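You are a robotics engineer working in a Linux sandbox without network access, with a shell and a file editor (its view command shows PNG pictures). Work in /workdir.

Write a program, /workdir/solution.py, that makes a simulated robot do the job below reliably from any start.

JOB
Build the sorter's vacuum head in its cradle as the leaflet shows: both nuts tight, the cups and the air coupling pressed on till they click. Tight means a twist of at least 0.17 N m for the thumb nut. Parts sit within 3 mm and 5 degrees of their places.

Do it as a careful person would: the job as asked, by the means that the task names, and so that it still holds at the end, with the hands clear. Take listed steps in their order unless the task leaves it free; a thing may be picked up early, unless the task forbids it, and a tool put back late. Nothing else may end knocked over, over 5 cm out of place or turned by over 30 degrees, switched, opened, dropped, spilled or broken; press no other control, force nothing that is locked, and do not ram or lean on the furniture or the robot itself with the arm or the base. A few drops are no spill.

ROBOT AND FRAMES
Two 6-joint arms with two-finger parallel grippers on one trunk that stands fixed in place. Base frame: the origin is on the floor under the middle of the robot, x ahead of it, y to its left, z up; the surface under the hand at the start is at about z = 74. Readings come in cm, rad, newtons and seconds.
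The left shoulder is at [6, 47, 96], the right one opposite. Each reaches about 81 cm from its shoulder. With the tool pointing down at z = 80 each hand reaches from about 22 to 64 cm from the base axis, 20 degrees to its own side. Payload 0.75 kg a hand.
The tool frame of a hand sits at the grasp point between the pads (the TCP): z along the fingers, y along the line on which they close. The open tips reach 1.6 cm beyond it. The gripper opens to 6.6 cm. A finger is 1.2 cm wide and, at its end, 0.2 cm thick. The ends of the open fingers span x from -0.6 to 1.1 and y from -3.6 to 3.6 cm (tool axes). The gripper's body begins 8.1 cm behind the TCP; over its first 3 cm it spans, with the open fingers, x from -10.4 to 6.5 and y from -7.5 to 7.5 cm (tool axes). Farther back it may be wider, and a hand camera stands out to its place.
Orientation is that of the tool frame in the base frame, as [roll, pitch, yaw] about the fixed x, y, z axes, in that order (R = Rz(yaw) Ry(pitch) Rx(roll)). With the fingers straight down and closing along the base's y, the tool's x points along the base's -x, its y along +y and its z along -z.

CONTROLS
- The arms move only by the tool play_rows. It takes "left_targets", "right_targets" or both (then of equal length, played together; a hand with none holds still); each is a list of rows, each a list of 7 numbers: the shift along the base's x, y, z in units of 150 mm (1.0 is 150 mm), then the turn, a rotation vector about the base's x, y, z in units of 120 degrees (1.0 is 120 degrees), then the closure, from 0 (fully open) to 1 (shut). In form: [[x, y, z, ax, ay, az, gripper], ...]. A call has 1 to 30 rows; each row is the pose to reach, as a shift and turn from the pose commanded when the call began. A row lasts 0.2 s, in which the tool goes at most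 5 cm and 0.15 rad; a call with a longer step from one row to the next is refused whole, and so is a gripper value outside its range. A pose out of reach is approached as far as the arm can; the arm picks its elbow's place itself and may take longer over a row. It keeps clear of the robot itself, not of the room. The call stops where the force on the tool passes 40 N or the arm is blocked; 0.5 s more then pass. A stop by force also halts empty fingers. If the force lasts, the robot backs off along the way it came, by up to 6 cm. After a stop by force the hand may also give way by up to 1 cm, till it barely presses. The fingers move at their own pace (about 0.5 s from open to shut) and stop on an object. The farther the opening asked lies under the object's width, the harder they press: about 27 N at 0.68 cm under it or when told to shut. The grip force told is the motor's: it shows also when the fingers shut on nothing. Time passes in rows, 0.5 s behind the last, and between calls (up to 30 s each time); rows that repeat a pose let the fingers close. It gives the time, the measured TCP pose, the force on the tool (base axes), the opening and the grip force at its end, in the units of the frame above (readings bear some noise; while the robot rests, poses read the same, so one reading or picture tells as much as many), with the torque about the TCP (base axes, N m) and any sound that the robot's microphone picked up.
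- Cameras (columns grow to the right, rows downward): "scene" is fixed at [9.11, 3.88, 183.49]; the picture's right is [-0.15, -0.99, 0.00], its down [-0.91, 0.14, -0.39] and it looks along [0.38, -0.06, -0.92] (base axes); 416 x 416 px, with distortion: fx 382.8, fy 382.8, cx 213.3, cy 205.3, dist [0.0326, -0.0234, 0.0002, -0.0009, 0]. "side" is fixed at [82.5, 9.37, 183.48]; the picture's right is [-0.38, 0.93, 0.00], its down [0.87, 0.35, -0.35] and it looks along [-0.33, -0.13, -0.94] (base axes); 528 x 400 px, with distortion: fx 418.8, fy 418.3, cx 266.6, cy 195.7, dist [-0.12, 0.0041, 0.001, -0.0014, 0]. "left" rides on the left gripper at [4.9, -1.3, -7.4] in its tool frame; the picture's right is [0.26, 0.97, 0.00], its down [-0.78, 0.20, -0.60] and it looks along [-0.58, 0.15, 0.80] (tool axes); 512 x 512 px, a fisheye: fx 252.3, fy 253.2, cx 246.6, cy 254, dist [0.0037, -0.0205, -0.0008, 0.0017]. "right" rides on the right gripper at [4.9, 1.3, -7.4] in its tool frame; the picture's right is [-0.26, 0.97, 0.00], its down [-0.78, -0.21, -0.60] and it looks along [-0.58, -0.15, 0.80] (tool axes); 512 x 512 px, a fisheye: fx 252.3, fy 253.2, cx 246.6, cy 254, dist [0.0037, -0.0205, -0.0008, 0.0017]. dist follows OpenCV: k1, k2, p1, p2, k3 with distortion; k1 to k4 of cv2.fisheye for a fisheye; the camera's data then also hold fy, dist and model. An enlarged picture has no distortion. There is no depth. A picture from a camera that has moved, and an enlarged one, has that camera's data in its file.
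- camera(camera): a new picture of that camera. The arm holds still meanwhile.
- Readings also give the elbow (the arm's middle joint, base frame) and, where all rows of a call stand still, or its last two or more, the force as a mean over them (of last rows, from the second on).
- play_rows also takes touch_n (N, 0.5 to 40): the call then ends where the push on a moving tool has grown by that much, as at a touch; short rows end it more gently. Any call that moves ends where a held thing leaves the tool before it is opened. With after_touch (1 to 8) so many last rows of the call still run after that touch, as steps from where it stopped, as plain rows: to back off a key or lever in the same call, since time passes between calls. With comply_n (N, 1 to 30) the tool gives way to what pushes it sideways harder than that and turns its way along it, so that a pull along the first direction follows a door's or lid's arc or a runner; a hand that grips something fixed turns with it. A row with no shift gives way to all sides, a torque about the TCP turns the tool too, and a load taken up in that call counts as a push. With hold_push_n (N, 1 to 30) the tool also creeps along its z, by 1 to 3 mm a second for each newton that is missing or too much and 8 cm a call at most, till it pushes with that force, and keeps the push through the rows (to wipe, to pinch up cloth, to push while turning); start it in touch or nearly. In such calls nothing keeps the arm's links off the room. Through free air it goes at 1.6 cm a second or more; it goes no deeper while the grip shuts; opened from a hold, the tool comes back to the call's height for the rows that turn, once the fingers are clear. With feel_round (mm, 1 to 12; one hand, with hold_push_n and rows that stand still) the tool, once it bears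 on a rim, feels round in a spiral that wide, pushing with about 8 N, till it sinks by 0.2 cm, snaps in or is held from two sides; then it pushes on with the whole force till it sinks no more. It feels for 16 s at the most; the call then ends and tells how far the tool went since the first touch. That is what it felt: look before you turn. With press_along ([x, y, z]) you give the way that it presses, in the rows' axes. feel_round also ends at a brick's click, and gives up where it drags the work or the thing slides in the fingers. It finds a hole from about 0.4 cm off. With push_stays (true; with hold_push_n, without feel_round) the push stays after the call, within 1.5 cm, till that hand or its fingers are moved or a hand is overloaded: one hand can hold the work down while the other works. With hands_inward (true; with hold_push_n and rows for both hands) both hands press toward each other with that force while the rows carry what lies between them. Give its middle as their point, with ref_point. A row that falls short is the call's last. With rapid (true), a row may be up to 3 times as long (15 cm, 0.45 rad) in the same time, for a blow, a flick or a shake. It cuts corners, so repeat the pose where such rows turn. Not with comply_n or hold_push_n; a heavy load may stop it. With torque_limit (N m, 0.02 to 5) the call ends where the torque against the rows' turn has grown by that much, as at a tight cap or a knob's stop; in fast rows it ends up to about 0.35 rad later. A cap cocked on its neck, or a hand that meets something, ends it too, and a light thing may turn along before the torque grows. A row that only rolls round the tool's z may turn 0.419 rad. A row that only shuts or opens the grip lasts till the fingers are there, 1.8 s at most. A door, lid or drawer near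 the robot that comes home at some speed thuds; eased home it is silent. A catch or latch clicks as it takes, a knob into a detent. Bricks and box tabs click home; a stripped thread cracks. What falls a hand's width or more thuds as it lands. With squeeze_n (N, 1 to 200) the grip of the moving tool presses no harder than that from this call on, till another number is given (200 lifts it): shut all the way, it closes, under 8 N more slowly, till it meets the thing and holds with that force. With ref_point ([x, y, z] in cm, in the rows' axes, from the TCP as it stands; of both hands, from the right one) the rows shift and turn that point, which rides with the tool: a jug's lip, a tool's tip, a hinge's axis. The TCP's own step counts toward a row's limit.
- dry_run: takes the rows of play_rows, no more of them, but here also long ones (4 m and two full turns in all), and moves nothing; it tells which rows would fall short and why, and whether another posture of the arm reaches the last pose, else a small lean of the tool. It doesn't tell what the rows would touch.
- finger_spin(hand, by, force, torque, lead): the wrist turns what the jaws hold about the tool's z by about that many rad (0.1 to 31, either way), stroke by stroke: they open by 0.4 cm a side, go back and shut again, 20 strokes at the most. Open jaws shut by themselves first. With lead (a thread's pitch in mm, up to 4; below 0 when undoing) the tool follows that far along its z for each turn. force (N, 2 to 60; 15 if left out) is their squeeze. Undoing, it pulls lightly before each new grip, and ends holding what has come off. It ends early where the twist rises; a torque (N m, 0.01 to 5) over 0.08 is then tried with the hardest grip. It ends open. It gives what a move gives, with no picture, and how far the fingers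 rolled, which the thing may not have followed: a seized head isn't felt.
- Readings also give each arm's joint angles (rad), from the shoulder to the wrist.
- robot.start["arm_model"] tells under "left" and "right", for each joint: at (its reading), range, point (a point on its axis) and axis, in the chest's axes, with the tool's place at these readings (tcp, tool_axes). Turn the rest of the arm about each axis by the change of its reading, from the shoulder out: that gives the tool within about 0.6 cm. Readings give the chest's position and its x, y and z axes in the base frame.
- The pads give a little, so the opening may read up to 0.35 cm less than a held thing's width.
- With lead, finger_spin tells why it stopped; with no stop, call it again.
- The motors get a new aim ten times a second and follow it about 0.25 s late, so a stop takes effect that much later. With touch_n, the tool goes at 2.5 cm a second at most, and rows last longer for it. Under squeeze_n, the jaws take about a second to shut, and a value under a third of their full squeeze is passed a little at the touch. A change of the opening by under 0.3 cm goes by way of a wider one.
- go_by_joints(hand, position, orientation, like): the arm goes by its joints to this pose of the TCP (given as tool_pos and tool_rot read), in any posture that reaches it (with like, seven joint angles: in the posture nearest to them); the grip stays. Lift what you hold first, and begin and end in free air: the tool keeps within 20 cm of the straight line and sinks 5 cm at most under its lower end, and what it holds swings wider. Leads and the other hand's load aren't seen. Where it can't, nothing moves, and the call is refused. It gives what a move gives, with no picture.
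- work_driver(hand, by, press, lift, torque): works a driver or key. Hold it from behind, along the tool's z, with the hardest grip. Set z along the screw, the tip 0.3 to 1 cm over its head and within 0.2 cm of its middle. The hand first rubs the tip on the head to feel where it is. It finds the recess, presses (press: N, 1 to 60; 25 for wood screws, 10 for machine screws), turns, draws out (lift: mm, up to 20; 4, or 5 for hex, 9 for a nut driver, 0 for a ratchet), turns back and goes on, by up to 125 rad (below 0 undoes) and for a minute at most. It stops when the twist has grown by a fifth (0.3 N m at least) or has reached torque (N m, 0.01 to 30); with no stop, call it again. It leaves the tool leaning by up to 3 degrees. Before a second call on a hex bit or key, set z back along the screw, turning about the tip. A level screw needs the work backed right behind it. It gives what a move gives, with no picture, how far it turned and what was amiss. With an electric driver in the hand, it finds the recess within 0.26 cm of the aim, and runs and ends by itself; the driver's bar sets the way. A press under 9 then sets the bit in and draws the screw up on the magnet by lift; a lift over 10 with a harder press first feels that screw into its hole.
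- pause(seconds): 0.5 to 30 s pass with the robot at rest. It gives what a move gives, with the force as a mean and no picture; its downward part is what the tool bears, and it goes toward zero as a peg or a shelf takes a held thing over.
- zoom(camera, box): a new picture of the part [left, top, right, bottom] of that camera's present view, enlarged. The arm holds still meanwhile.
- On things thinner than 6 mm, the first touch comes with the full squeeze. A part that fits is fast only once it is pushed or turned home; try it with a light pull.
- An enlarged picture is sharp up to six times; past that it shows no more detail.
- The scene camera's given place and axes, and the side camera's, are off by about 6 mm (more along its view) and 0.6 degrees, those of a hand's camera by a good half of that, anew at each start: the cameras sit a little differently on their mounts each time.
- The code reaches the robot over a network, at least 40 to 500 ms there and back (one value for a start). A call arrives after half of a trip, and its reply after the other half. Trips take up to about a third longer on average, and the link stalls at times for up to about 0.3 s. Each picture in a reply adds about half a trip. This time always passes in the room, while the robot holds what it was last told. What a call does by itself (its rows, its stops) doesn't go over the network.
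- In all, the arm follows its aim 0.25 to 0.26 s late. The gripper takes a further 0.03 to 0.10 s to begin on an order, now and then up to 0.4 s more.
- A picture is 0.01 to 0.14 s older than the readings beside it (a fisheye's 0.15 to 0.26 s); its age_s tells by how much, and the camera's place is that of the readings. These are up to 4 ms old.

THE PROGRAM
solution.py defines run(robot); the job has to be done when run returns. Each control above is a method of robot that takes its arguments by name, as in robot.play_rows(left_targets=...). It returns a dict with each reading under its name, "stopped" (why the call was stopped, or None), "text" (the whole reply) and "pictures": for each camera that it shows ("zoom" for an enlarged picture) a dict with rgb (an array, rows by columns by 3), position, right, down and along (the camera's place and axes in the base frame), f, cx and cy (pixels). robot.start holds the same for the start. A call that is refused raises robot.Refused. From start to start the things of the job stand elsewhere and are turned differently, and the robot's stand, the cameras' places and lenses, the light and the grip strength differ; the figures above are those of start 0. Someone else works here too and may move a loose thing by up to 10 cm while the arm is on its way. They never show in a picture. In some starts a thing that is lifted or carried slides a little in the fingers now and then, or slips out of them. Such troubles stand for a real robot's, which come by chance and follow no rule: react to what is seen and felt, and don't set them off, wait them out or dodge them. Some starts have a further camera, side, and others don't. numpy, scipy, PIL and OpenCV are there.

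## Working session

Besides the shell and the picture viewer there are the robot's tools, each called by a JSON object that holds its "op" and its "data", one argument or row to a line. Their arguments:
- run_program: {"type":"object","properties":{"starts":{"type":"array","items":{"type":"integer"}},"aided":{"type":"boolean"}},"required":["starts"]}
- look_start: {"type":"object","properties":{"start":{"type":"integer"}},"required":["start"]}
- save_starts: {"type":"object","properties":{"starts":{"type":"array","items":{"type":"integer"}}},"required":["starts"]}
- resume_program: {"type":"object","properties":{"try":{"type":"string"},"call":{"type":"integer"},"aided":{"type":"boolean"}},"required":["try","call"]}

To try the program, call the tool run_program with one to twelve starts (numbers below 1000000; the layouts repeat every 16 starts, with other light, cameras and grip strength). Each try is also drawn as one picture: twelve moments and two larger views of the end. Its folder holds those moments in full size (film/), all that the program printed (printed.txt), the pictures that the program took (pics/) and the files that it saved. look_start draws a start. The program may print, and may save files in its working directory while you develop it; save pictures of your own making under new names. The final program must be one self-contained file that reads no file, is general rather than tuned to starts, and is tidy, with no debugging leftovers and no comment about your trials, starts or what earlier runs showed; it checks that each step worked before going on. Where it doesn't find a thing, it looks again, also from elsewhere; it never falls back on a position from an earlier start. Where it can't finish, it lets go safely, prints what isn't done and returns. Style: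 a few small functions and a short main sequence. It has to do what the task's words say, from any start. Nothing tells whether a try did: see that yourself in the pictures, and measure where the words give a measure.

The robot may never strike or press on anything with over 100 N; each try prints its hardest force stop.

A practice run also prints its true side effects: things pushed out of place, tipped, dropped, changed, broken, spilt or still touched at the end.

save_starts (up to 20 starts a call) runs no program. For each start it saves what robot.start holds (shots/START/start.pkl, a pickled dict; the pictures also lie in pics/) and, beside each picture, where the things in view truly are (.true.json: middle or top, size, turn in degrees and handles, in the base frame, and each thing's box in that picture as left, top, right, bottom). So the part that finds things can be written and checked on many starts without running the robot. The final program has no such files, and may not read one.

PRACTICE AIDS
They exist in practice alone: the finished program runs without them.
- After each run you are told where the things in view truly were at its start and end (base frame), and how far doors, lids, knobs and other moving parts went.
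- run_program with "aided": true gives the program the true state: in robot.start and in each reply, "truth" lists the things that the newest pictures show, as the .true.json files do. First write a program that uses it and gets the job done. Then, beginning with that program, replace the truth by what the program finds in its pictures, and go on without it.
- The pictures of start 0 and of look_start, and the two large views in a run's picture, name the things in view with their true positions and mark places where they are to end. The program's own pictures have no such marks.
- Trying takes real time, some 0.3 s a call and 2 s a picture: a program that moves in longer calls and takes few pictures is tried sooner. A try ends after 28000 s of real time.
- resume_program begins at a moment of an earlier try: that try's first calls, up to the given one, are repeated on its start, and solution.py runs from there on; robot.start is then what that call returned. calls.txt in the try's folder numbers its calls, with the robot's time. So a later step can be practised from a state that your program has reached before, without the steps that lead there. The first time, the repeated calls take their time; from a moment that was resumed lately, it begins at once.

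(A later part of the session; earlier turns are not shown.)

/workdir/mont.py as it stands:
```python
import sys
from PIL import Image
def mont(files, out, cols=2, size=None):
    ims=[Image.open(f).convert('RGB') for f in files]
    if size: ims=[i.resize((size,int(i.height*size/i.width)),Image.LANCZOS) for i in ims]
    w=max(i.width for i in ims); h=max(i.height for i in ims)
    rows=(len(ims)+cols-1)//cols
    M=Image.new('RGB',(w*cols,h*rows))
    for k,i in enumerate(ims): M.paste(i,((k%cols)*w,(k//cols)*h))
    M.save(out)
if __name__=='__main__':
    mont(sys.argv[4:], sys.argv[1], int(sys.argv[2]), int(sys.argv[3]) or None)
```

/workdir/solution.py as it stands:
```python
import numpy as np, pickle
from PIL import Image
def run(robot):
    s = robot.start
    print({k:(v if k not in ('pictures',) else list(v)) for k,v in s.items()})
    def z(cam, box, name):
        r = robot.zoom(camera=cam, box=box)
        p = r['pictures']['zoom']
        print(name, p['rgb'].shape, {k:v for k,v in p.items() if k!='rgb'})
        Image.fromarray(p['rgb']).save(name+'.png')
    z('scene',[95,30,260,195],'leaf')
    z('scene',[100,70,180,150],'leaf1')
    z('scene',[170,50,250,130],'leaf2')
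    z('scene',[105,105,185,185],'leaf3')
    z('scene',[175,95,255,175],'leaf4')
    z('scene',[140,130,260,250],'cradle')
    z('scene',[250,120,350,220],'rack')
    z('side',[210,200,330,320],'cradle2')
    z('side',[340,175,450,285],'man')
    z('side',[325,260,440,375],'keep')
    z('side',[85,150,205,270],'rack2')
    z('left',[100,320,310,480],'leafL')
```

```bash
cd /workdir
cat > lib0.py <<'EOF'
import numpy as np, pickle, time
from PIL import Image
from scipy.spatial.transform import Rotation as Rot
SH={'left':np.array([6,47,96.]),'right':np.array([6,-47,96.])}
def rot(v): return Rot.from_rotvec(v).as_matrix()
def rv(R): return Rot.from_matrix(R).as_rotvec()
DOWN=np.diag([-1.,1,-1])
def lean(az,tilt,roll=0):
    return rot([0,0,np.radians(az)])@rot([0,-np.radians(tilt),0])@DOWN@rot([0,0,np.radians(roll)])
class Bot:
    def __init__(s,robot):
        s.r=robot; s.last=robot.start; s.grip={'left':0,'right':0}; s.log=[]; s.n=0
    def pose(s,h):
        return np.array(s.last[h+'_tool_pos']),Rot.from_euler('xyz',s.last[h+'_tool_rot']).as_matrix()
    def rec(s,r,tag=''):
        if 'left_tool_pos' in r: s.last=r
        return r
    def show(s,h,tag=''):
        r=s.last; print(tag,h,r['clock'],r[h+'_tool_pos'],r[h+'_tool_rot'],'F',r[h+'_wrist_force'],'M',r[h+'_moment'],'w',r[h+'_width'],r[h+'_grip_force'],'q',r[h+'_joint angles'],r['stopped'])
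    def rel(s,h,dp,dr=(0,0,0),step=3.,astep=.12,hold=0,**kw):
        dp=np.array(dp,float); dr=np.array(dr,float)
        n=int(max(1,np.ceil(np.linalg.norm(dp)/step),np.ceil(np.linalg.norm(dr)/astep)))
        parts=int(np.ceil(n/(30-hold))); m=int(np.ceil(n/parts))
        for _ in range(parts):
            rows=[list(dp/parts*(i+1)/m/15)+list(dr/parts*(i+1)/m/np.radians(120))+[s.grip[h]] for i in range(m)]
            rows+= [rows[-1]]*hold
            r=s.rec(s.r.play_rows(**{h+'_targets':rows},**kw))
            if r['stopped']: print('STOP',r['stopped']); break
        return r
    def to(s,h,p,R,it=1,**kw):
        for _ in range(it):
            p0,R0=s.pose(h); r=s.rel(h,np.array(p)-p0,rv(R@R0.T),**kw)
        return r
    def setgrip(s,h,g,**kw):
        s.grip[h]=g; return s.rel(h,[0,0,0],**kw)
    def pic(s,cam,box=None,tag=''):
        r=s.r.zoom(camera=cam,box=box) if box is not None else s.r.camera(camera=cam)
        p=r['pictures']['zoom' if box is not None else cam]
        s.log.append(dict(tag=tag,cam=cam,box=box,pic=p,read={k:v for k,v in s.last.items() if k not in('pictures','text')},truth=r.get('truth')))
        return p
    def save(s):
        pickle.dump(s.log,open('log.pkl','wb'))
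EOF
cat > e1.py <<'EOF'
def run(robot):
    b=Bot(robot)
    t=time.time()
    r=b.to('left',[45,25,92],lean(-25,0)); print(r['text'], list(r.keys()), list(r.get('pictures',{})), time.time()-t)
    for i in range(4):
        b.to('left',[45,25,92],lean(-25,0)); b.show('left')
    r=robot.camera(camera='left'); print(r['text'],list(r.keys()),time.time()-t)
    b.pic('left',tag='a')
    b.to('right',[45,-30,92],lean(25,0),it=2); b.show('right')
    b.pic('right',tag='a')
    b.to('right',[54,-6,88],lean(40,30),it=3); b.show('right')
    b.pic('right',tag='b')
    b.pic('right',[156,156,356,356],tag='b')
    b.pic('right',[206,206,291,291],tag='b')
    b.pic('scene',tag='b')
    b.pic('side',tag='b')
    p,R=b.pose('right')
    for d in [1,2,3,4,5]:
        rr=robot.dry_run(right_targets=[list(np.array([3,4+d,-6])/15)+[0,0,0,0]]); print(d,rr['text'])
    b.to('right',[50,-15,92],lean(35,20),it=1)
    for k in range(4):
        b.to('right',[50,-15,92],lean(35,20,40*(k+1)),astep=.14); b.show('right')
    b.to('right',[54,-6,88],lean(40,30,165),it=3); b.show('right')
    b.pic('right',tag='c')
    b.pic('right',[156,156,356,356],tag='c')
    b.pic('scene',tag='c')
    b.pic('side',tag='c')
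    b.setgrip('right',1); b.show('right')
    b.pic('right',tag='d')
    b.pic('right',[156,156,356,356],tag='d')
    b.to('left',[50,15,92],lean(-35,15,0),it=2); b.show('left')
    b.pic('left',tag='e')
    b.pic('left',[56,156,356,456],tag='e')
    print(time.time()-t)
    b.save()
EOF
cat lib0.py e1.py > solution.py
```

```text
(no output)
```

{"op": "run_program", "data": {
  "starts": [0],
  "aided": true
}}

```text
start 0: the program ran to its end; ended at 34 s after 42 calls; force stops 0; side effects: none; picture: runs/004_start0/film.png
truly, at the start (base frame, cm): manifold block middle [41.1, 28.8, 76.4], turned -159.0 degrees; brass stem middle [63.0, -23.0, 77.3], turned -90.0 degrees; brass stem middle [63.0, -27.5, 77.3], turned -90.0 degrees; brass stem middle [63.0, -32.0, 77.3], turned -90.0 degrees; brass stem middle [63.0, -36.5, 77.3], turned -90.0 degrees; keeper plate middle [63.0, 33.0, 75.8], turned -90.0 degrees; suction cup middle [48.9, -31.8, 75.3], turned -180.0 degrees; suction cup middle [42.6, -8.8, 75.3], turned -57.0 degrees; suction cup middle [68.4, -46.1, 75.3], turned 12.0 degrees; suction cup middle [57.4, -23.7, 75.3], turned 107.0 degrees; thumb nut middle [72.1, -34.2, 75.1], turned 6.0 degrees; thumb nut middle [50.8, 10.0, 75.1], turned 170.0 degrees; air coupling middle [43.0, -30.0, 76.1], turned 42.0 degrees
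truly, at the end (base frame, cm): manifold block middle [41.1, 28.8, 76.4], turned -159.0 degrees; brass stem middle [63.0, -23.0, 77.3], turned -90.0 degrees; brass stem middle [63.0, -27.5, 77.3], turned -90.0 degrees; brass stem middle [63.0, -32.0, 77.3], turned -90.0 degrees; brass stem middle [63.0, -36.5, 77.3], turned -90.0 degrees; keeper plate middle [63.0, 33.0, 75.8], turned -90.0 degrees; suction cup middle [48.9, -31.8, 75.3], turned -180.0 degrees; suction cup middle [42.6, -8.8, 75.3], turned -57.0 degrees; suction cup middle [68.4, -46.1, 75.3], turned 12.0 degrees; suction cup middle [57.4, -23.7, 75.3], turned 107.0 degrees; thumb nut middle [72.1, -34.2, 75.1], turned 6.0 degrees; thumb nut middle [50.8, 10.0, 75.1], turned 170.0 degrees; air coupling middle [43.0, -30.0, 76.1], turned 42.0 degrees; leaflet middle [84.3, 0.7, 87.3], turned -81.0 degrees
w 6.6 0.1 q [0.517, 0.367, 0.0, 1.539, -0.005, 1.229, 0.075] None
 left 5.1 [44.93, 24.93, 91.99] [3.14, 0.005, 2.704] F [4.9, -2.9, -0.7] M [0.05, 0.01, -0.03] w 6.6 0.0 q [0.517, 0.367, 0.0, 1.539, -0.002, 1.229, 0.079] None
 left 6.0 [44.79, 25.03, 92.07] [3.14, -0.004, 2.705] F [-2.0, 1.3, -2.2] M [0.0, -0.19, -0.04] w 6.6 0.0 q [0.517, 0.367, 0.0, 1.538, -0.002, 1.241, 0.08] None
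taken ['stopped', 'text', 'taken', 'truth', 'pictures'] 8.931276082992554
 right 8.9 [45.08, -29.99, 91.83] [3.138, 0.003, -2.704] F [-5.2, -1.5, 0.9] M [-0.03, 0.17, -0.02] w 6.6 0.1 q [0.41, 0.305, 0.0, 1.642, 0.003, 1.192, -0.03] None
 right 13.4 [54.24, -6.07, 87.69] [-3.141, 0.527, -2.449] F [5.5, 4.3, 0.6] M [-0.07, 0.13, 0.0] w 6.6 0.1 q [0.705, 0.742, 0.0, 1.14, -0.009, 0.735, 0.016] None
1 every row is in reach
2 every row is in reach
3 every row is in reach
4 right hand would fall short: row 1 (row 1: joint 2 at its end (1 is at the shoulder); short by 0.4 cm and 0.0 rad; no clear posture reaches the last pose from here; it does with the tool turned by [0.471, -0.087, 0.192] rad about the base axes)
5 right hand would fall short: row 1 (row 1: joint 2 at its end (1 is at the shoulder); short by 1.3 cm and 0.0 rad; no clear posture reaches the last pose from here; it does with the tool turned by [0.332, -0.401, 0.0] rad about the base axes)
 right 19.1 [49.96, -15.27, 91.97] [2.937, 0.267, 3.026] F [5.1, 3.3, -3.2] M [0.12, -0.12, 0.02] w 6.6 0.0 q [0.635, 0.476, 0.0, 1.401, -0.035, 0.93, 0.738] None
 right 21.0 [49.87, -15.02, 92.15] [2.812, 0.084, 2.34] F [-1.5, 0.1, -3.1] M [0.03, -0.09, 0.04] w 6.6 0.1 q [0.644, 0.476, 0.0, 1.398, -0.047, 0.93, 1.45] None
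 right 22.9 [50.07, -14.9, 92.35] [2.824, -0.148, 1.681] F [2.0, 1.3, -0.9] M [-0.02, -0.02, -0.01] w 6.6 0.2 q [0.642, 0.475, 0.0, 1.395, -0.045, 0.925, 2.147] None
 right 24.8 [50.04, -14.9, 92.31] [2.998, -0.319, 0.976] F [2.0, 1.1, -0.7] M [-0.04, 0.01, 0.02] w 6.6 0.1 q [0.642, 0.475, 0.0, 1.396, -0.04, 0.923, 2.848] None
 right 28.0 [54.02, -5.96, 88.05] [2.995, -0.508, 1.0] F [-6.1, -4.6, 1.1] M [-0.06, 0.04, 0.01] w 6.6 0.1 q [0.707, 0.733, 0.0, 1.143, 0.0, 0.737, 2.887] None
 right 30.4 [54.09, -5.9, 88.05] [2.995, -0.51, 1.0] F [-5.6, -3.0, 1.2] M [-0.03, 0.13, 0.0] w 0.0 20.0 q [0.707, 0.735, 0.0, 1.14, 0.0, 0.737, 2.887] None
 left 33.3 [50.11, 14.91, 92.09] [-3.14, 0.267, 2.53] F [-3.7, 2.9, 0.7] M [0.06, 0.16, 0.0] w 6.6 0.0 q [0.63, 0.529, 0.0, 1.297, -0.003, 1.049, 0.021] None
58.913063764572144
```

```bash
cd /workdir; R=$(ls -d runs/* | tail -1); cat $R/printed.txt; ls $R/pics | grep png | tr '\n' ' '
```

```text
clock: 2.5
left_tool_pos: [44.87, 25.08, 91.8]
left_tool_rot: [-3.126, -0.022, 2.714]
left_wrist_force: [7.9, -4.3, -0.4]
left_moment: [0.13, 0.12, -0.02]
left_width: 6.6
left_grip_force: 0.0
left_joint angles: [0.506, 0.382, 0.0, 1.522, 0.017, 1.258, 0.072]
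left_elbow: [20.6, 38.92, 121.59]
right_tool_pos: [36.68, -31.55, 99.04]
right_tool_rot: [-3.133, -0.011, -3.138]
right_wrist_force: [1.3, 0.2, 1.7]
right_moment: [-0.02, 0.12, 0.02]
right_width: 6.6
right_grip_force: 0.0
right_joint angles: [0.468, -0.016, 0.0, 1.824, -0.002, 1.347, 0.464]
right_elbow: [10.89, -44.51, 126.08]
left joints allow a turn about the tool's z of: [2.967, -2.967]
chest position: [-0.0, -0.01, 95.99]
chest axes: [[1.0, 0.0, 0.0], [0.0, 1.0, 0.0], [0.0, 0.0, 1.0]] ['stopped', 'text', 'clock', 'left_tool_pos', 'left_tool_rot', 'left_wrist_force', 'left_moment', 'left_width', 'left_grip_force', 'left_joint angles', 'left_elbow', 'right_tool_pos', 'right_tool_rot', 'right_wrist_force', 'right_moment', 'right_width', 'right_grip_force', 'right_joint angles', 'right_elbow', "left joints allow a turn about the tool's z of", 'chest position', 'chest axes', 'truth', 'pictures'] [] 2.981119394302368
 left 3.3 [44.98, 24.99, 92.05] [-3.133, -0.003, 2.7] F [7.0, -4.0, -0.4] M [0.05, 0.24, 0.02] w 6.6 0.1 q [0.51, 0.374, 0.0, 1.529, 0.009, 1.244, 0.065] None
 left 4.2 [45.0, 24.99, 92.01] [3.136, 0.007, 2.698] F [8.5, -3.9, 0.2] M [0.02, 0.15, 0.02] w 6.6 0.1 q [0.517, 0.367, 0.0, 1.539, -0.005, 1.229, 0.075] None
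 left 5.1 [44.93, 24.93, 91.99] [3.14, 0.005, 2.704] F [4.9, -2.9, -0.7] M [0.05, 0.01, -0.03] w 6.6 0.0 q [0.517, 0.367, 0.0, 1.539, -0.002, 1.229, 0.079] None
 left 6.0 [44.79, 25.03, 92.07] [3.14, -0.004, 2.705] F [-2.0, 1.3, -2.2] M [0.0, -0.19, -0.04] w 6.6 0.0 q [0.517, 0.367, 0.0, 1.538, -0.002, 1.241, 0.08] None
taken ['stopped', 'text', 'taken', 'truth', 'pictures'] 8.931276082992554
 right 8.9 [45.08, -29.99, 91.83] [3.138, 0.003, -2.704] F [-5.2, -1.5, 0.9] M [-0.03, 0.17, -0.02] w 6.6 0.1 q [0.41, 0.305, 0.0, 1.642, 0.003, 1.192, -0.03] None
 right 13.4 [54.24, -6.07, 87.69] [-3.141, 0.527, -2.449] F [5.5, 4.3, 0.6] M [-0.07, 0.13, 0.0] w 6.6 0.1 q [0.705, 0.742, 0.0, 1.14, -0.009, 0.735, 0.016] None
1 every row is in reach
2 every row is in reach
3 every row is in reach
4 right hand would fall short: row 1 (row 1: joint 2 at its end (1 is at the shoulder); short by 0.4 cm and 0.0 rad; no clear posture reaches the last pose from here; it does with the tool turned by [0.471, -0.087, 0.192] rad about the base axes)
5 right hand would fall short: row 1 (row 1: joint 2 at its end (1 is at the shoulder); short by 1.3 cm and 0.0 rad; no clear posture reaches the last pose from here; it does with the tool turned by [0.332, -0.401, 0.0] rad about the base axes)
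 right 19.1 [49.96, -15.27, 91.97] [2.937, 0.267, 3.026] F [5.1, 3.3, -3.2] M [0.12, -0.12, 0.02] w 6.6 0.0 q [0.635, 0.476, 0.0, 1.401, -0.035, 0.93, 0.738] None
 right 21.0 [49.87, -15.02, 92.15] [2.812, 0.084, 2.34] F [-1.5, 0.1, -3.1] M [0.03, -0.09, 0.04] w 6.6 0.1 q [0.644, 0.476, 0.0, 1.398, -0.047, 0.93, 1.45] None
 right 22.9 [50.07, -14.9, 92.35] [2.824, -0.148, 1.681] F [2.0, 1.3, -0.9] M [-0.02, -0.02, -0.01] w 6.6 0.2 q [0.642, 0.475, 0.0, 1.395, -0.045, 0.925, 2.147] None
 right 24.8 [50.04, -14.9, 92.31] [2.998, -0.319, 0.976] F [2.0, 1.1, -0.7] M [-0.04, 0.01, 0.02] w 6.6 0.1 q [0.642, 0.475, 0.0, 1.396, -0.04, 0.923, 2.848] None
 right 28.0 [54.02, -5.96, 88.05] [2.995, -0.508, 1.0] F [-6.1, -4.6, 1.1] M [-0.06, 0.04, 0.01] w 6.6 0.1 q [0.707, 0.733, 0.0, 1.143, 0.0, 0.737, 2.887] None
 right 30.4 [54.09, -5.9, 88.05] [2.995, -0.51, 1.0] F [-5.6, -3.0, 1.2] M [-0.03, 0.13, 0.0] w 0.0 20.0 q [0.707, 0.735, 0.0, 1.14, 0.0, 0.737, 2.887] None
 left 33.3 [50.11, 14.91, 92.09] [-3.14, 0.267, 2.53] F [-3.7, 2.9, 0.7] M [0.06, 0.16, 0.0] w 6.6 0.0 q [0.63, 0.529, 0.0, 1.297, -0.003, 1.049, 0.021] None
58.913063764572144
000_left.png 000_right.png 000_scene.png 000_side.png 007_left.png 008_left.png 011_right.png 016_right.png 017_zoom.png 018_zoom.png 019_scene.png 020_side.png 036_right.png 037_zoom.png 038_scene.png 039_side.png 041_right.png 042_zoom.png 045_left.png 046_zoom.png 
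```

```bash
cd /workdir; R=runs/004_start0/pics; python3 mont.py pics/a.png 4 500 $R/{008_left,011_right,016_right,017_zoom,018_zoom,019_scene,036_right,037_zoom,038_scene,041_right,045_left,046_zoom}.png
```

```text
(no output)
```

View /workdir/pics/a.png

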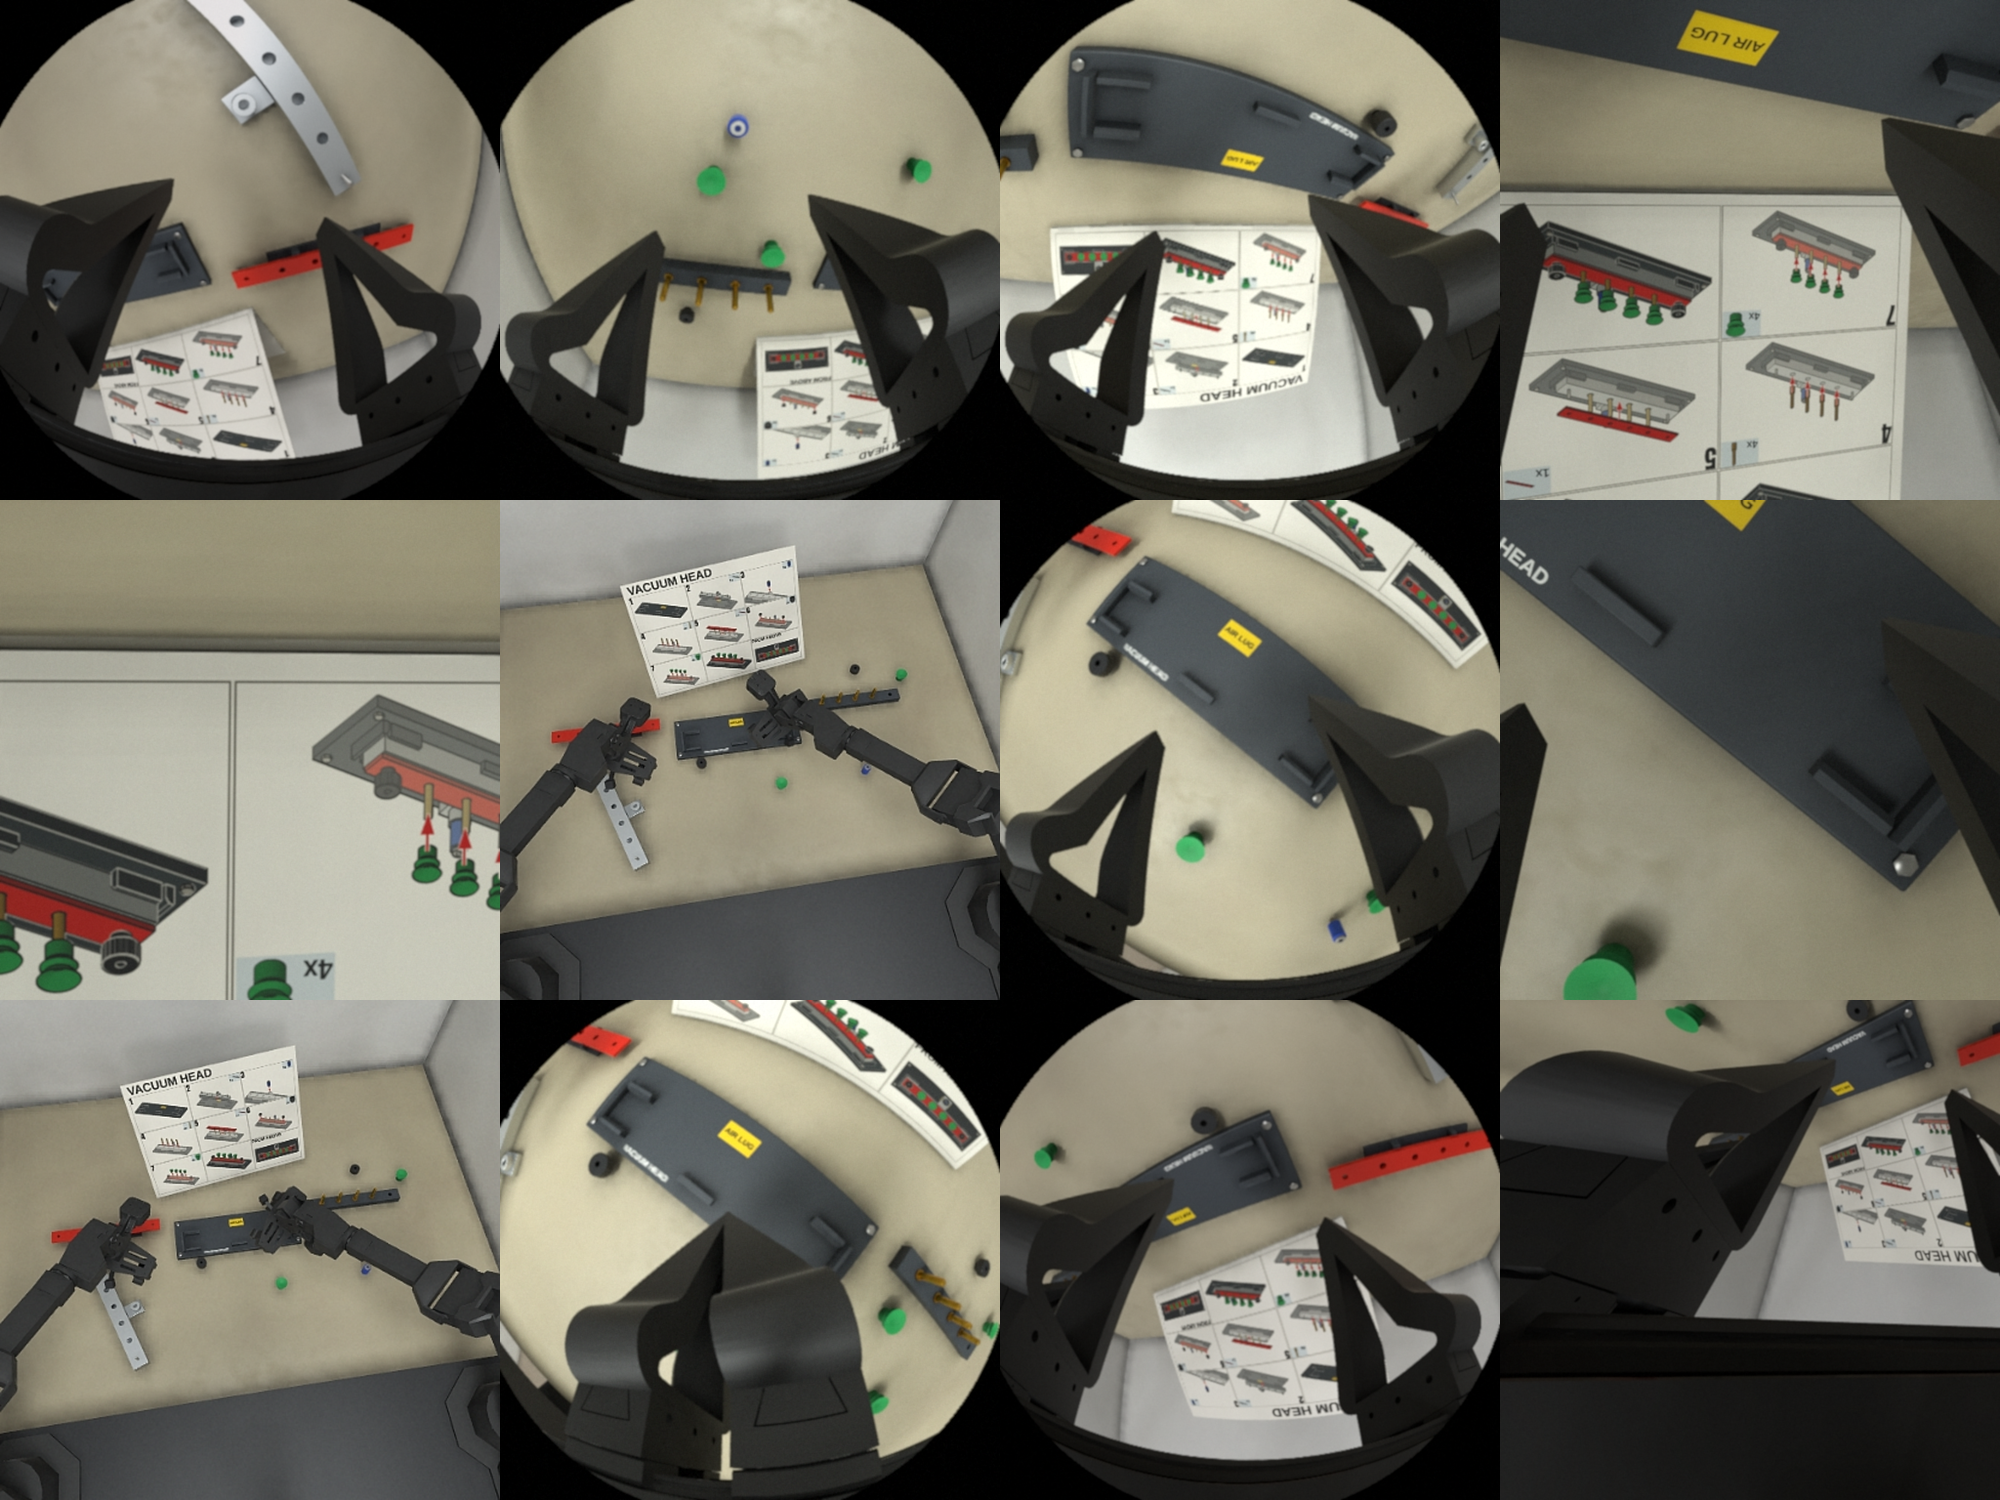

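```bash
cd /workdir; cat >> lib0.py <<'EOF'
def project(c,P):
    P=np.atleast_2d(np.array(P,float))-np.array(c['position'])
    X=P@np.array([c['right'],c['down'],c['along']]).T
    if c.get('model')=='fisheye':
        r=np.hypot(X[:,0],X[:,1]); t=np.arctan2(r,X[:,2]); k=c['dist']
        d=t*(1+k[0]*t**2+k[1]*t**4+k[2]*t**6+k[3]*t**8)/np.maximum(r,1e-9)
        x,y=X[:,0]*d,X[:,1]*d
    else:
        x,y=X[:,0]/X[:,2],X[:,1]/X[:,2]
        if 'dist' in c:
            k1,k2,p1,p2,k3=c['dist']; r2=x*x+y*y; g=1+k1*r2+k2*r2**2+k3*r2**3
            x,y=x*g+2*p1*x*y+p2*(r2+2*x*x),y*g+p1*(r2+2*y*y)+2*p2*x*y
    return np.c_[x*c['f']+c['cx'],y*c.get('fy',c['f'])+c['cy']]
CAM={'left':np.array([4.9,-1.3,-7.4]),'right':np.array([4.9,1.3,-7.4])}
def boxat(c,P,w):
    u,v=project(c,P)[0]; H,W=c['rgb'].shape[:2]; hh=w*H/W
    u=np.clip(u,w/2,W-w/2); v=np.clip(v,hh/2,H-hh/2)
    return [int(u-w/2),int(v-hh/2),int(u+w/2),int(v+hh/2)]
EOF
cat > e2.py <<'EOF'
def run(robot):
    b=Bot(robot)
    side=robot.start['pictures']['side']
    b.to('left',[30,55,97],lean(15,0))
    b.to('right',[30,-55,97],lean(-15,0))
    for P in [(58,-10,75),(58,0,75),(58,10,75),(33,27,77),(41,30,77),(49,34,77),(63,25,76),(63,33,76),(63,41,76)]:
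        b.pic('side',boxat(side,P,88),tag='s')
    def view(h,P,az,tilt,dist,ws,tag):
        R=lean(az,tilt)
        d=R@np.array([-0.75,0.15 if h=='left' else -0.15,0.64])
        d=R@rot([0,np.radians(20),0])@np.array([-0.58,0.15 if h=='left' else -0.15,0.80])
        p=np.array(P)-d*dist-R@CAM[h]
        b.to(h,p+[0,0,6],R); b.to(h,p,R,it=2); b.show(h,tag)
        c=b.pic(h,tag=tag)
        for w in ws: b.pic(h,boxat(c,P,w),tag=tag)
        b.to(h,p+[0,0,8],R)
    view('right',(43,-30,76),10,55,16,[100],'coup')
    view('right',(42.6,-8.8,75.3),45,55,16,[86],'cup')
    view('right',(63,-27.5,78),10,45,17,[120],'stem')
    view('right',(57,-11,76),35,20,16,[150],'cradle')
    b.to('right',[35,-35,97],lean(15,0))
    b.to('left',[35,35,97],lean(-15,0))
    view('left',(50.8,10,75),-50,55,16,[86],'nut')
    view('left',(42.6,27,77),-30,20,16,[120],'port')
    view('left',(51.9,35.3,77),-20,45,16,[120],'stud')
    view('left',(63,33,76),-10,45,17,[250],'keeper')
    # the right hand seen by the left camera
    b.to('left',[33,15,92],lean(-90,40),it=2)
    for roll in (-90,0):
        b.to('right',[33,-6,90],lean(90,0,roll),it=2); b.show('right')
        c=b.pic('left',tag='hand')
        b.pic('left',boxat(c,(33,-6,95),170),tag='hand')
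    b.save()
EOF
cat lib0.py e2.py > solution.py
```

```text
(no output)
```

{"op": "run_program", "data": {
  "starts": [0],
  "aided": true
}}

```text
start 0: the program ran to its end; ended at 79 s after 71 calls; force stops 0; side effects: none; picture: runs/005_start0/film.png
truly, at the start (base frame, cm): manifold block middle [41.1, 28.8, 76.4], turned -159.0 degrees; brass stem middle [63.0, -23.0, 77.3], turned -90.0 degrees; brass stem middle [63.0, -27.5, 77.3], turned -90.0 degrees; brass stem middle [63.0, -32.0, 77.3], turned -90.0 degrees; brass stem middle [63.0, -36.5, 77.3], turned -90.0 degrees; keeper plate middle [63.0, 33.0, 75.8], turned -90.0 degrees; suction cup middle [48.9, -31.8, 75.3], turned -180.0 degrees; suction cup middle [42.6, -8.8, 75.3], turned -57.0 degrees; suction cup middle [68.4, -46.1, 75.3], turned 12.0 degrees; suction cup middle [57.4, -23.7, 75.3], turned 107.0 degrees; thumb nut middle [72.1, -34.2, 75.1], turned 6.0 degrees; thumb nut middle [50.8, 10.0, 75.1], turned 170.0 degrees; air coupling middle [43.0, -30.0, 76.1], turned 42.0 degrees
truly, at the end (base frame, cm): manifold block middle [41.1, 28.8, 76.4], turned -159.0 degrees; brass stem middle [63.0, -23.0, 77.3], turned -90.0 degrees; brass stem middle [63.0, -27.5, 77.3], turned -90.0 degrees; brass stem middle [63.0, -32.0, 77.3], turned -90.0 degrees; brass stem middle [63.0, -36.5, 77.3], turned -90.0 degrees; keeper plate middle [63.0, 33.0, 75.8], turned -90.0 degrees; suction cup middle [48.9, -31.8, 75.3], turned -180.0 degrees; suction cup middle [42.6, -8.8, 75.3], turned -57.0 degrees; suction cup middle [68.4, -46.1, 75.3], turned 12.0 degrees; suction cup middle [57.4, -23.7, 75.3], turned 107.0 degrees; thumb nut middle [72.1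, -34.2, 75.1], turned 6.0 degrees; thumb nut middle [50.8, 10.0, 75.1], turned 170.0 degrees; air coupling middle [43.0, -30.0, 76.1], turned 42.0 degrees; leaflet middle [84.3, 0.7, 87.3], turned -81.0 degrees
coup right 14.3 [36.85, -29.91, 80.86] [3.142, 0.965, -2.964] F [-2.5, -2.1, 4.2] M [0.0, 0.14, 0.08] w 6.6 0.2 q [0.768, 0.363, 0.0, 2.637, -2.485, 0.85, 3.037] None
cup right 20.2 [37.43, -12.26, 80.51] [-3.119, 0.958, -2.339] F [0.0, 0.9, 2.5] M [-0.08, 0.1, -0.01] w 6.6 0.1 q [0.869, 0.483, 0.0, 2.271, -2.998, 0.574, 3.06] None
stem right 26.9 [56.97, -27.29, 84.47] [-3.13, 0.784, -2.955] F [-1.0, 1.1, 1.3] M [-0.09, -0.01, -0.16] w 6.6 0.2 q [0.438, 0.494, 0.0, 1.852, -1.412, 0.19, 1.588] None
cradle right 33.1 [54.57, -11.31, 83.49] [3.14, 0.349, -2.531] F [2.0, 1.1, 2.1] M [-0.05, 0.02, -0.01] w 6.6 0.0 q [0.635, 0.785, 0.0, 1.152, -0.009, 0.855, 0.028] None
nut left 44.9 [46.04, 13.58, 80.07] [-3.133, 0.968, 2.274] F [-4.6, 2.4, 3.0] M [-0.18, -0.08, 0.02] w 6.6 0.1 q [0.613, 0.588, 0.0, 2.049, 2.665, 0.494, -2.864] None
port left 51.1 [40.19, 27.24, 84.46] [-3.142, 0.349, 2.625] F [1.6, -0.7, 2.6] M [0.1, 0.12, -0.06] w 6.6 0.0 q [0.525, 0.185, 0.0, 2.169, -0.007, 0.438, 0.014] None
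stud left 57.5 [46.76, 35.99, 82.97] [-3.14, 0.785, 2.798] F [2.5, 0.1, 3.6] M [0.12, 0.15, 0.01] w 6.6 0.0 q [0.222, 0.267, 0.0, 2.37, 2.829, 0.29, -2.929] None
keeper left 63.2 [56.41, 32.84, 82.45] [3.124, 0.775, 2.953] F [-4.7, 1.4, 2.8] M [-0.03, 0.11, -0.12] w 6.6 0.1 q [0.314, 0.485, 0.0, 1.96, 0.965, -0.127, -0.873] None
 right 73.7 [33.04, -5.98, 89.88] [3.133, 0.009, 0.006] F [0.6, 0.6, 1.8] M [-0.11, 0.12, 0.0] w 6.6 0.1 q [0.988, 0.546, 0.0, 1.319, 0.002, 1.29, -2.161] None
 right 78.7 [32.9, -5.77, 89.76] [-3.14, -0.01, -1.572] F [2.9, 4.4, 0.7] M [-0.17, 0.06, -0.01] w 6.6 0.1 q [0.997, 0.548, 0.0, 1.319, -0.009, 1.283, -0.571] None
```

```bash
cd /workdir; R=$(ls -d runs/* | tail -1); ls $R/pics | grep png | tr '\n' ' '
```

```text
000_left.png 000_right.png 000_scene.png 000_side.png 004_zoom.png 005_zoom.png 006_zoom.png 007_zoom.png 008_zoom.png 009_zoom.png 010_zoom.png 011_zoom.png 012_zoom.png 017_right.png 018_zoom.png 024_right.png 025_zoom.png 031_right.png 032_zoom.png 038_right.png 039_zoom.png 048_left.png 049_zoom.png 055_left.png 056_zoom.png 062_left.png 063_zoom.png 069_left.png 070_zoom.png 078_left.png 079_zoom.png 083_left.png 084_zoom.png 
```

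```bash
cd /workdir; R=runs/005_start0/pics; python3 mont.py pics/a.png 4 500 $R/{018_zoom,025_zoom,032_zoom,039_zoom,049_zoom,056_zoom,063_zoom,070_zoom,078_left,079_zoom,083_left,084_zoom}.png
```

```text
(no output)
```

View /workdir/pics/a.png

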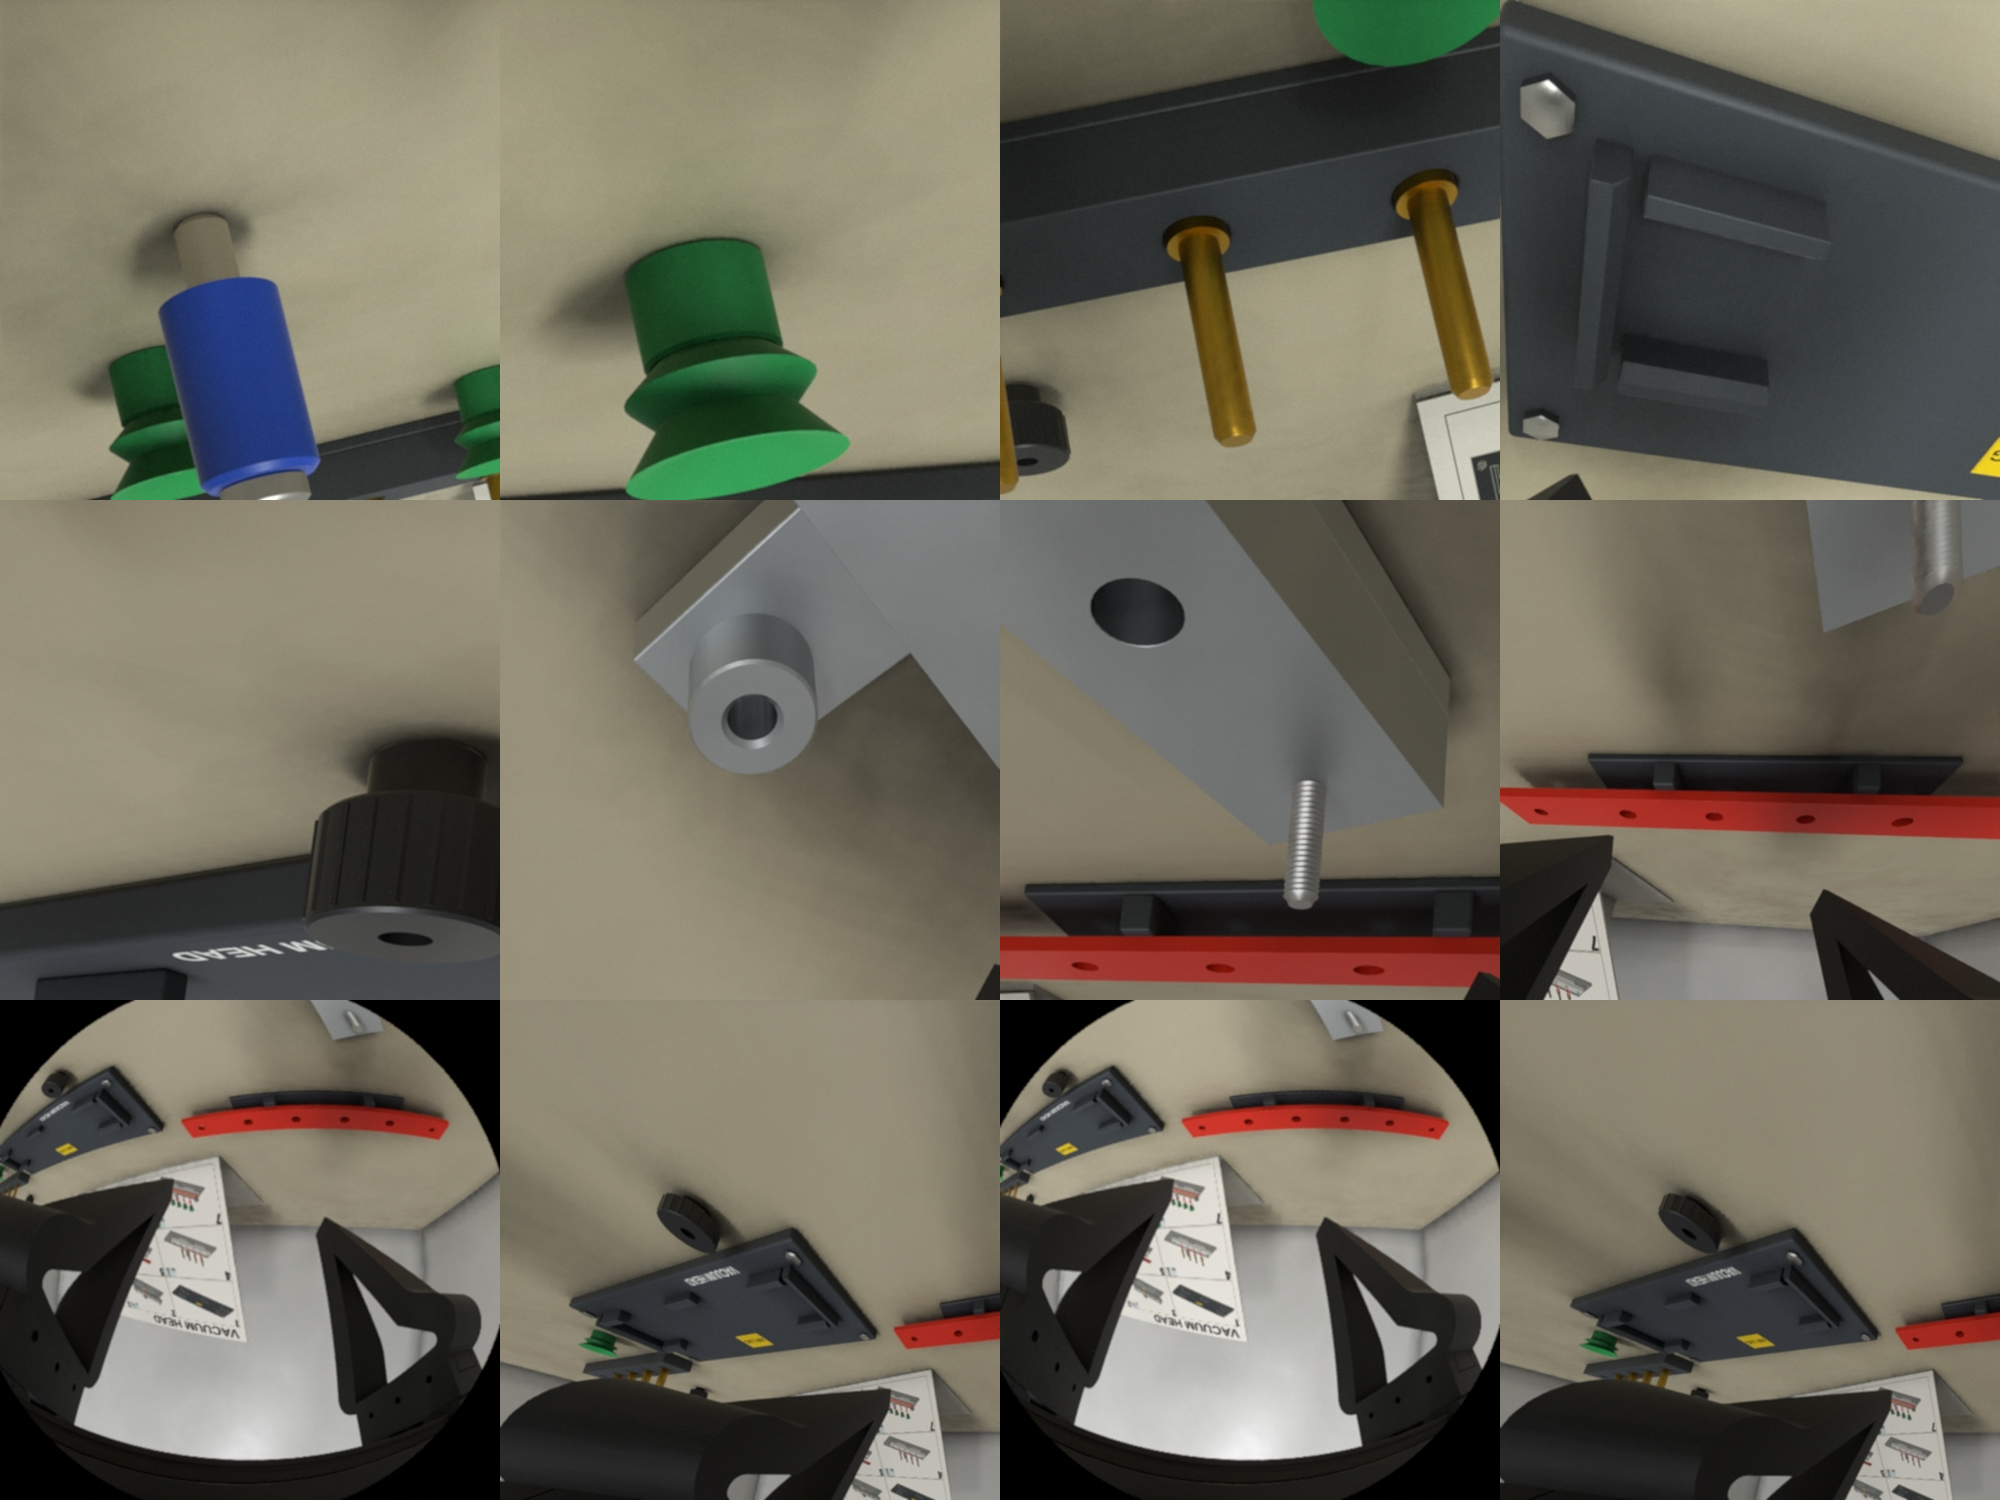

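```bash
cd /workdir; cat > c1.py <<'EOF'
import pickle
L=pickle.load(open('runs/005_start0/log.pkl','rb'))
for l in L[-6:]:
    r=l['read']; print(l['tag'],r['left_tool_pos'],r['left_tool_rot'],r['left_joint angles'],r['stopped'],[k for k in r if not k.startswith(('left_','right_'))])
EOF
python3 c1.py; tail -22 runs/005_start0/calls.txt | head -14;  R=runs/005_start0/pics; python3 mont.py pics/a.png 3 0 $R/00[4-9]_zoom.png $R/01[0-2]_zoom.png
```

```text
keeper [56.41, 32.84, 82.45] [3.124, 0.775, 2.953] [0.314, 0.485, 0.0, 1.96, 0.965, -0.127, -0.873] None ['stopped', 'clock', "left joints allow a turn about the tool's z of", 'chest position', 'chest axes', 'truth']
keeper [56.41, 32.84, 82.45] [3.124, 0.775, 2.953] [0.314, 0.485, 0.0, 1.96, 0.965, -0.127, -0.873] None ['stopped', 'clock', "left joints allow a turn about the tool's z of", 'chest position', 'chest axes', 'truth']
hand [53.86, 30.0, 90.02] [3.128, 0.772, 2.794] [0.346, 0.269, 0.0, 1.99, 3.025, -0.113, -3.026] None ['stopped', 'clock', "right joints allow a turn about the tool's z of", 'chest position', 'chest axes', 'truth']
hand [53.86, 30.0, 90.02] [3.128, 0.772, 2.794] [0.346, 0.269, 0.0, 1.99, 3.025, -0.113, -3.026] None ['stopped', 'clock', "right joints allow a turn about the tool's z of", 'chest position', 'chest axes', 'truth']
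hand [53.83, 29.99, 90.06] [3.128, 0.774, 2.794] [0.347, 0.267, 0.0, 1.991, 3.025, -0.112, -3.026] None ['stopped', 'clock', "right joints allow a turn about the tool's z of", 'chest position', 'chest axes', 'truth']
hand [53.83, 29.99, 90.06] [3.128, 0.774, 2.794] [0.347, 0.267, 0.0, 1.991, 3.025, -0.112, -3.026] None ['stopped', 'clock', "right joints allow a turn about the tool's z of", 'chest position', 'chest axes', 'truth']
50 54.7 s play_rows
51 56.6 s play_rows
52 57.5 s play_rows
53 57.7 s camera
54 58.0 s zoom
55 59.5 s play_rows
56 61.0 s play_rows
57 61.9 s play_rows
58 63.2 s play_rows
59 63.4 s camera
60 63.7 s zoom
61 65.3 s play_rows
62 66.4 s play_rows
63 67.3 s play_rows
```

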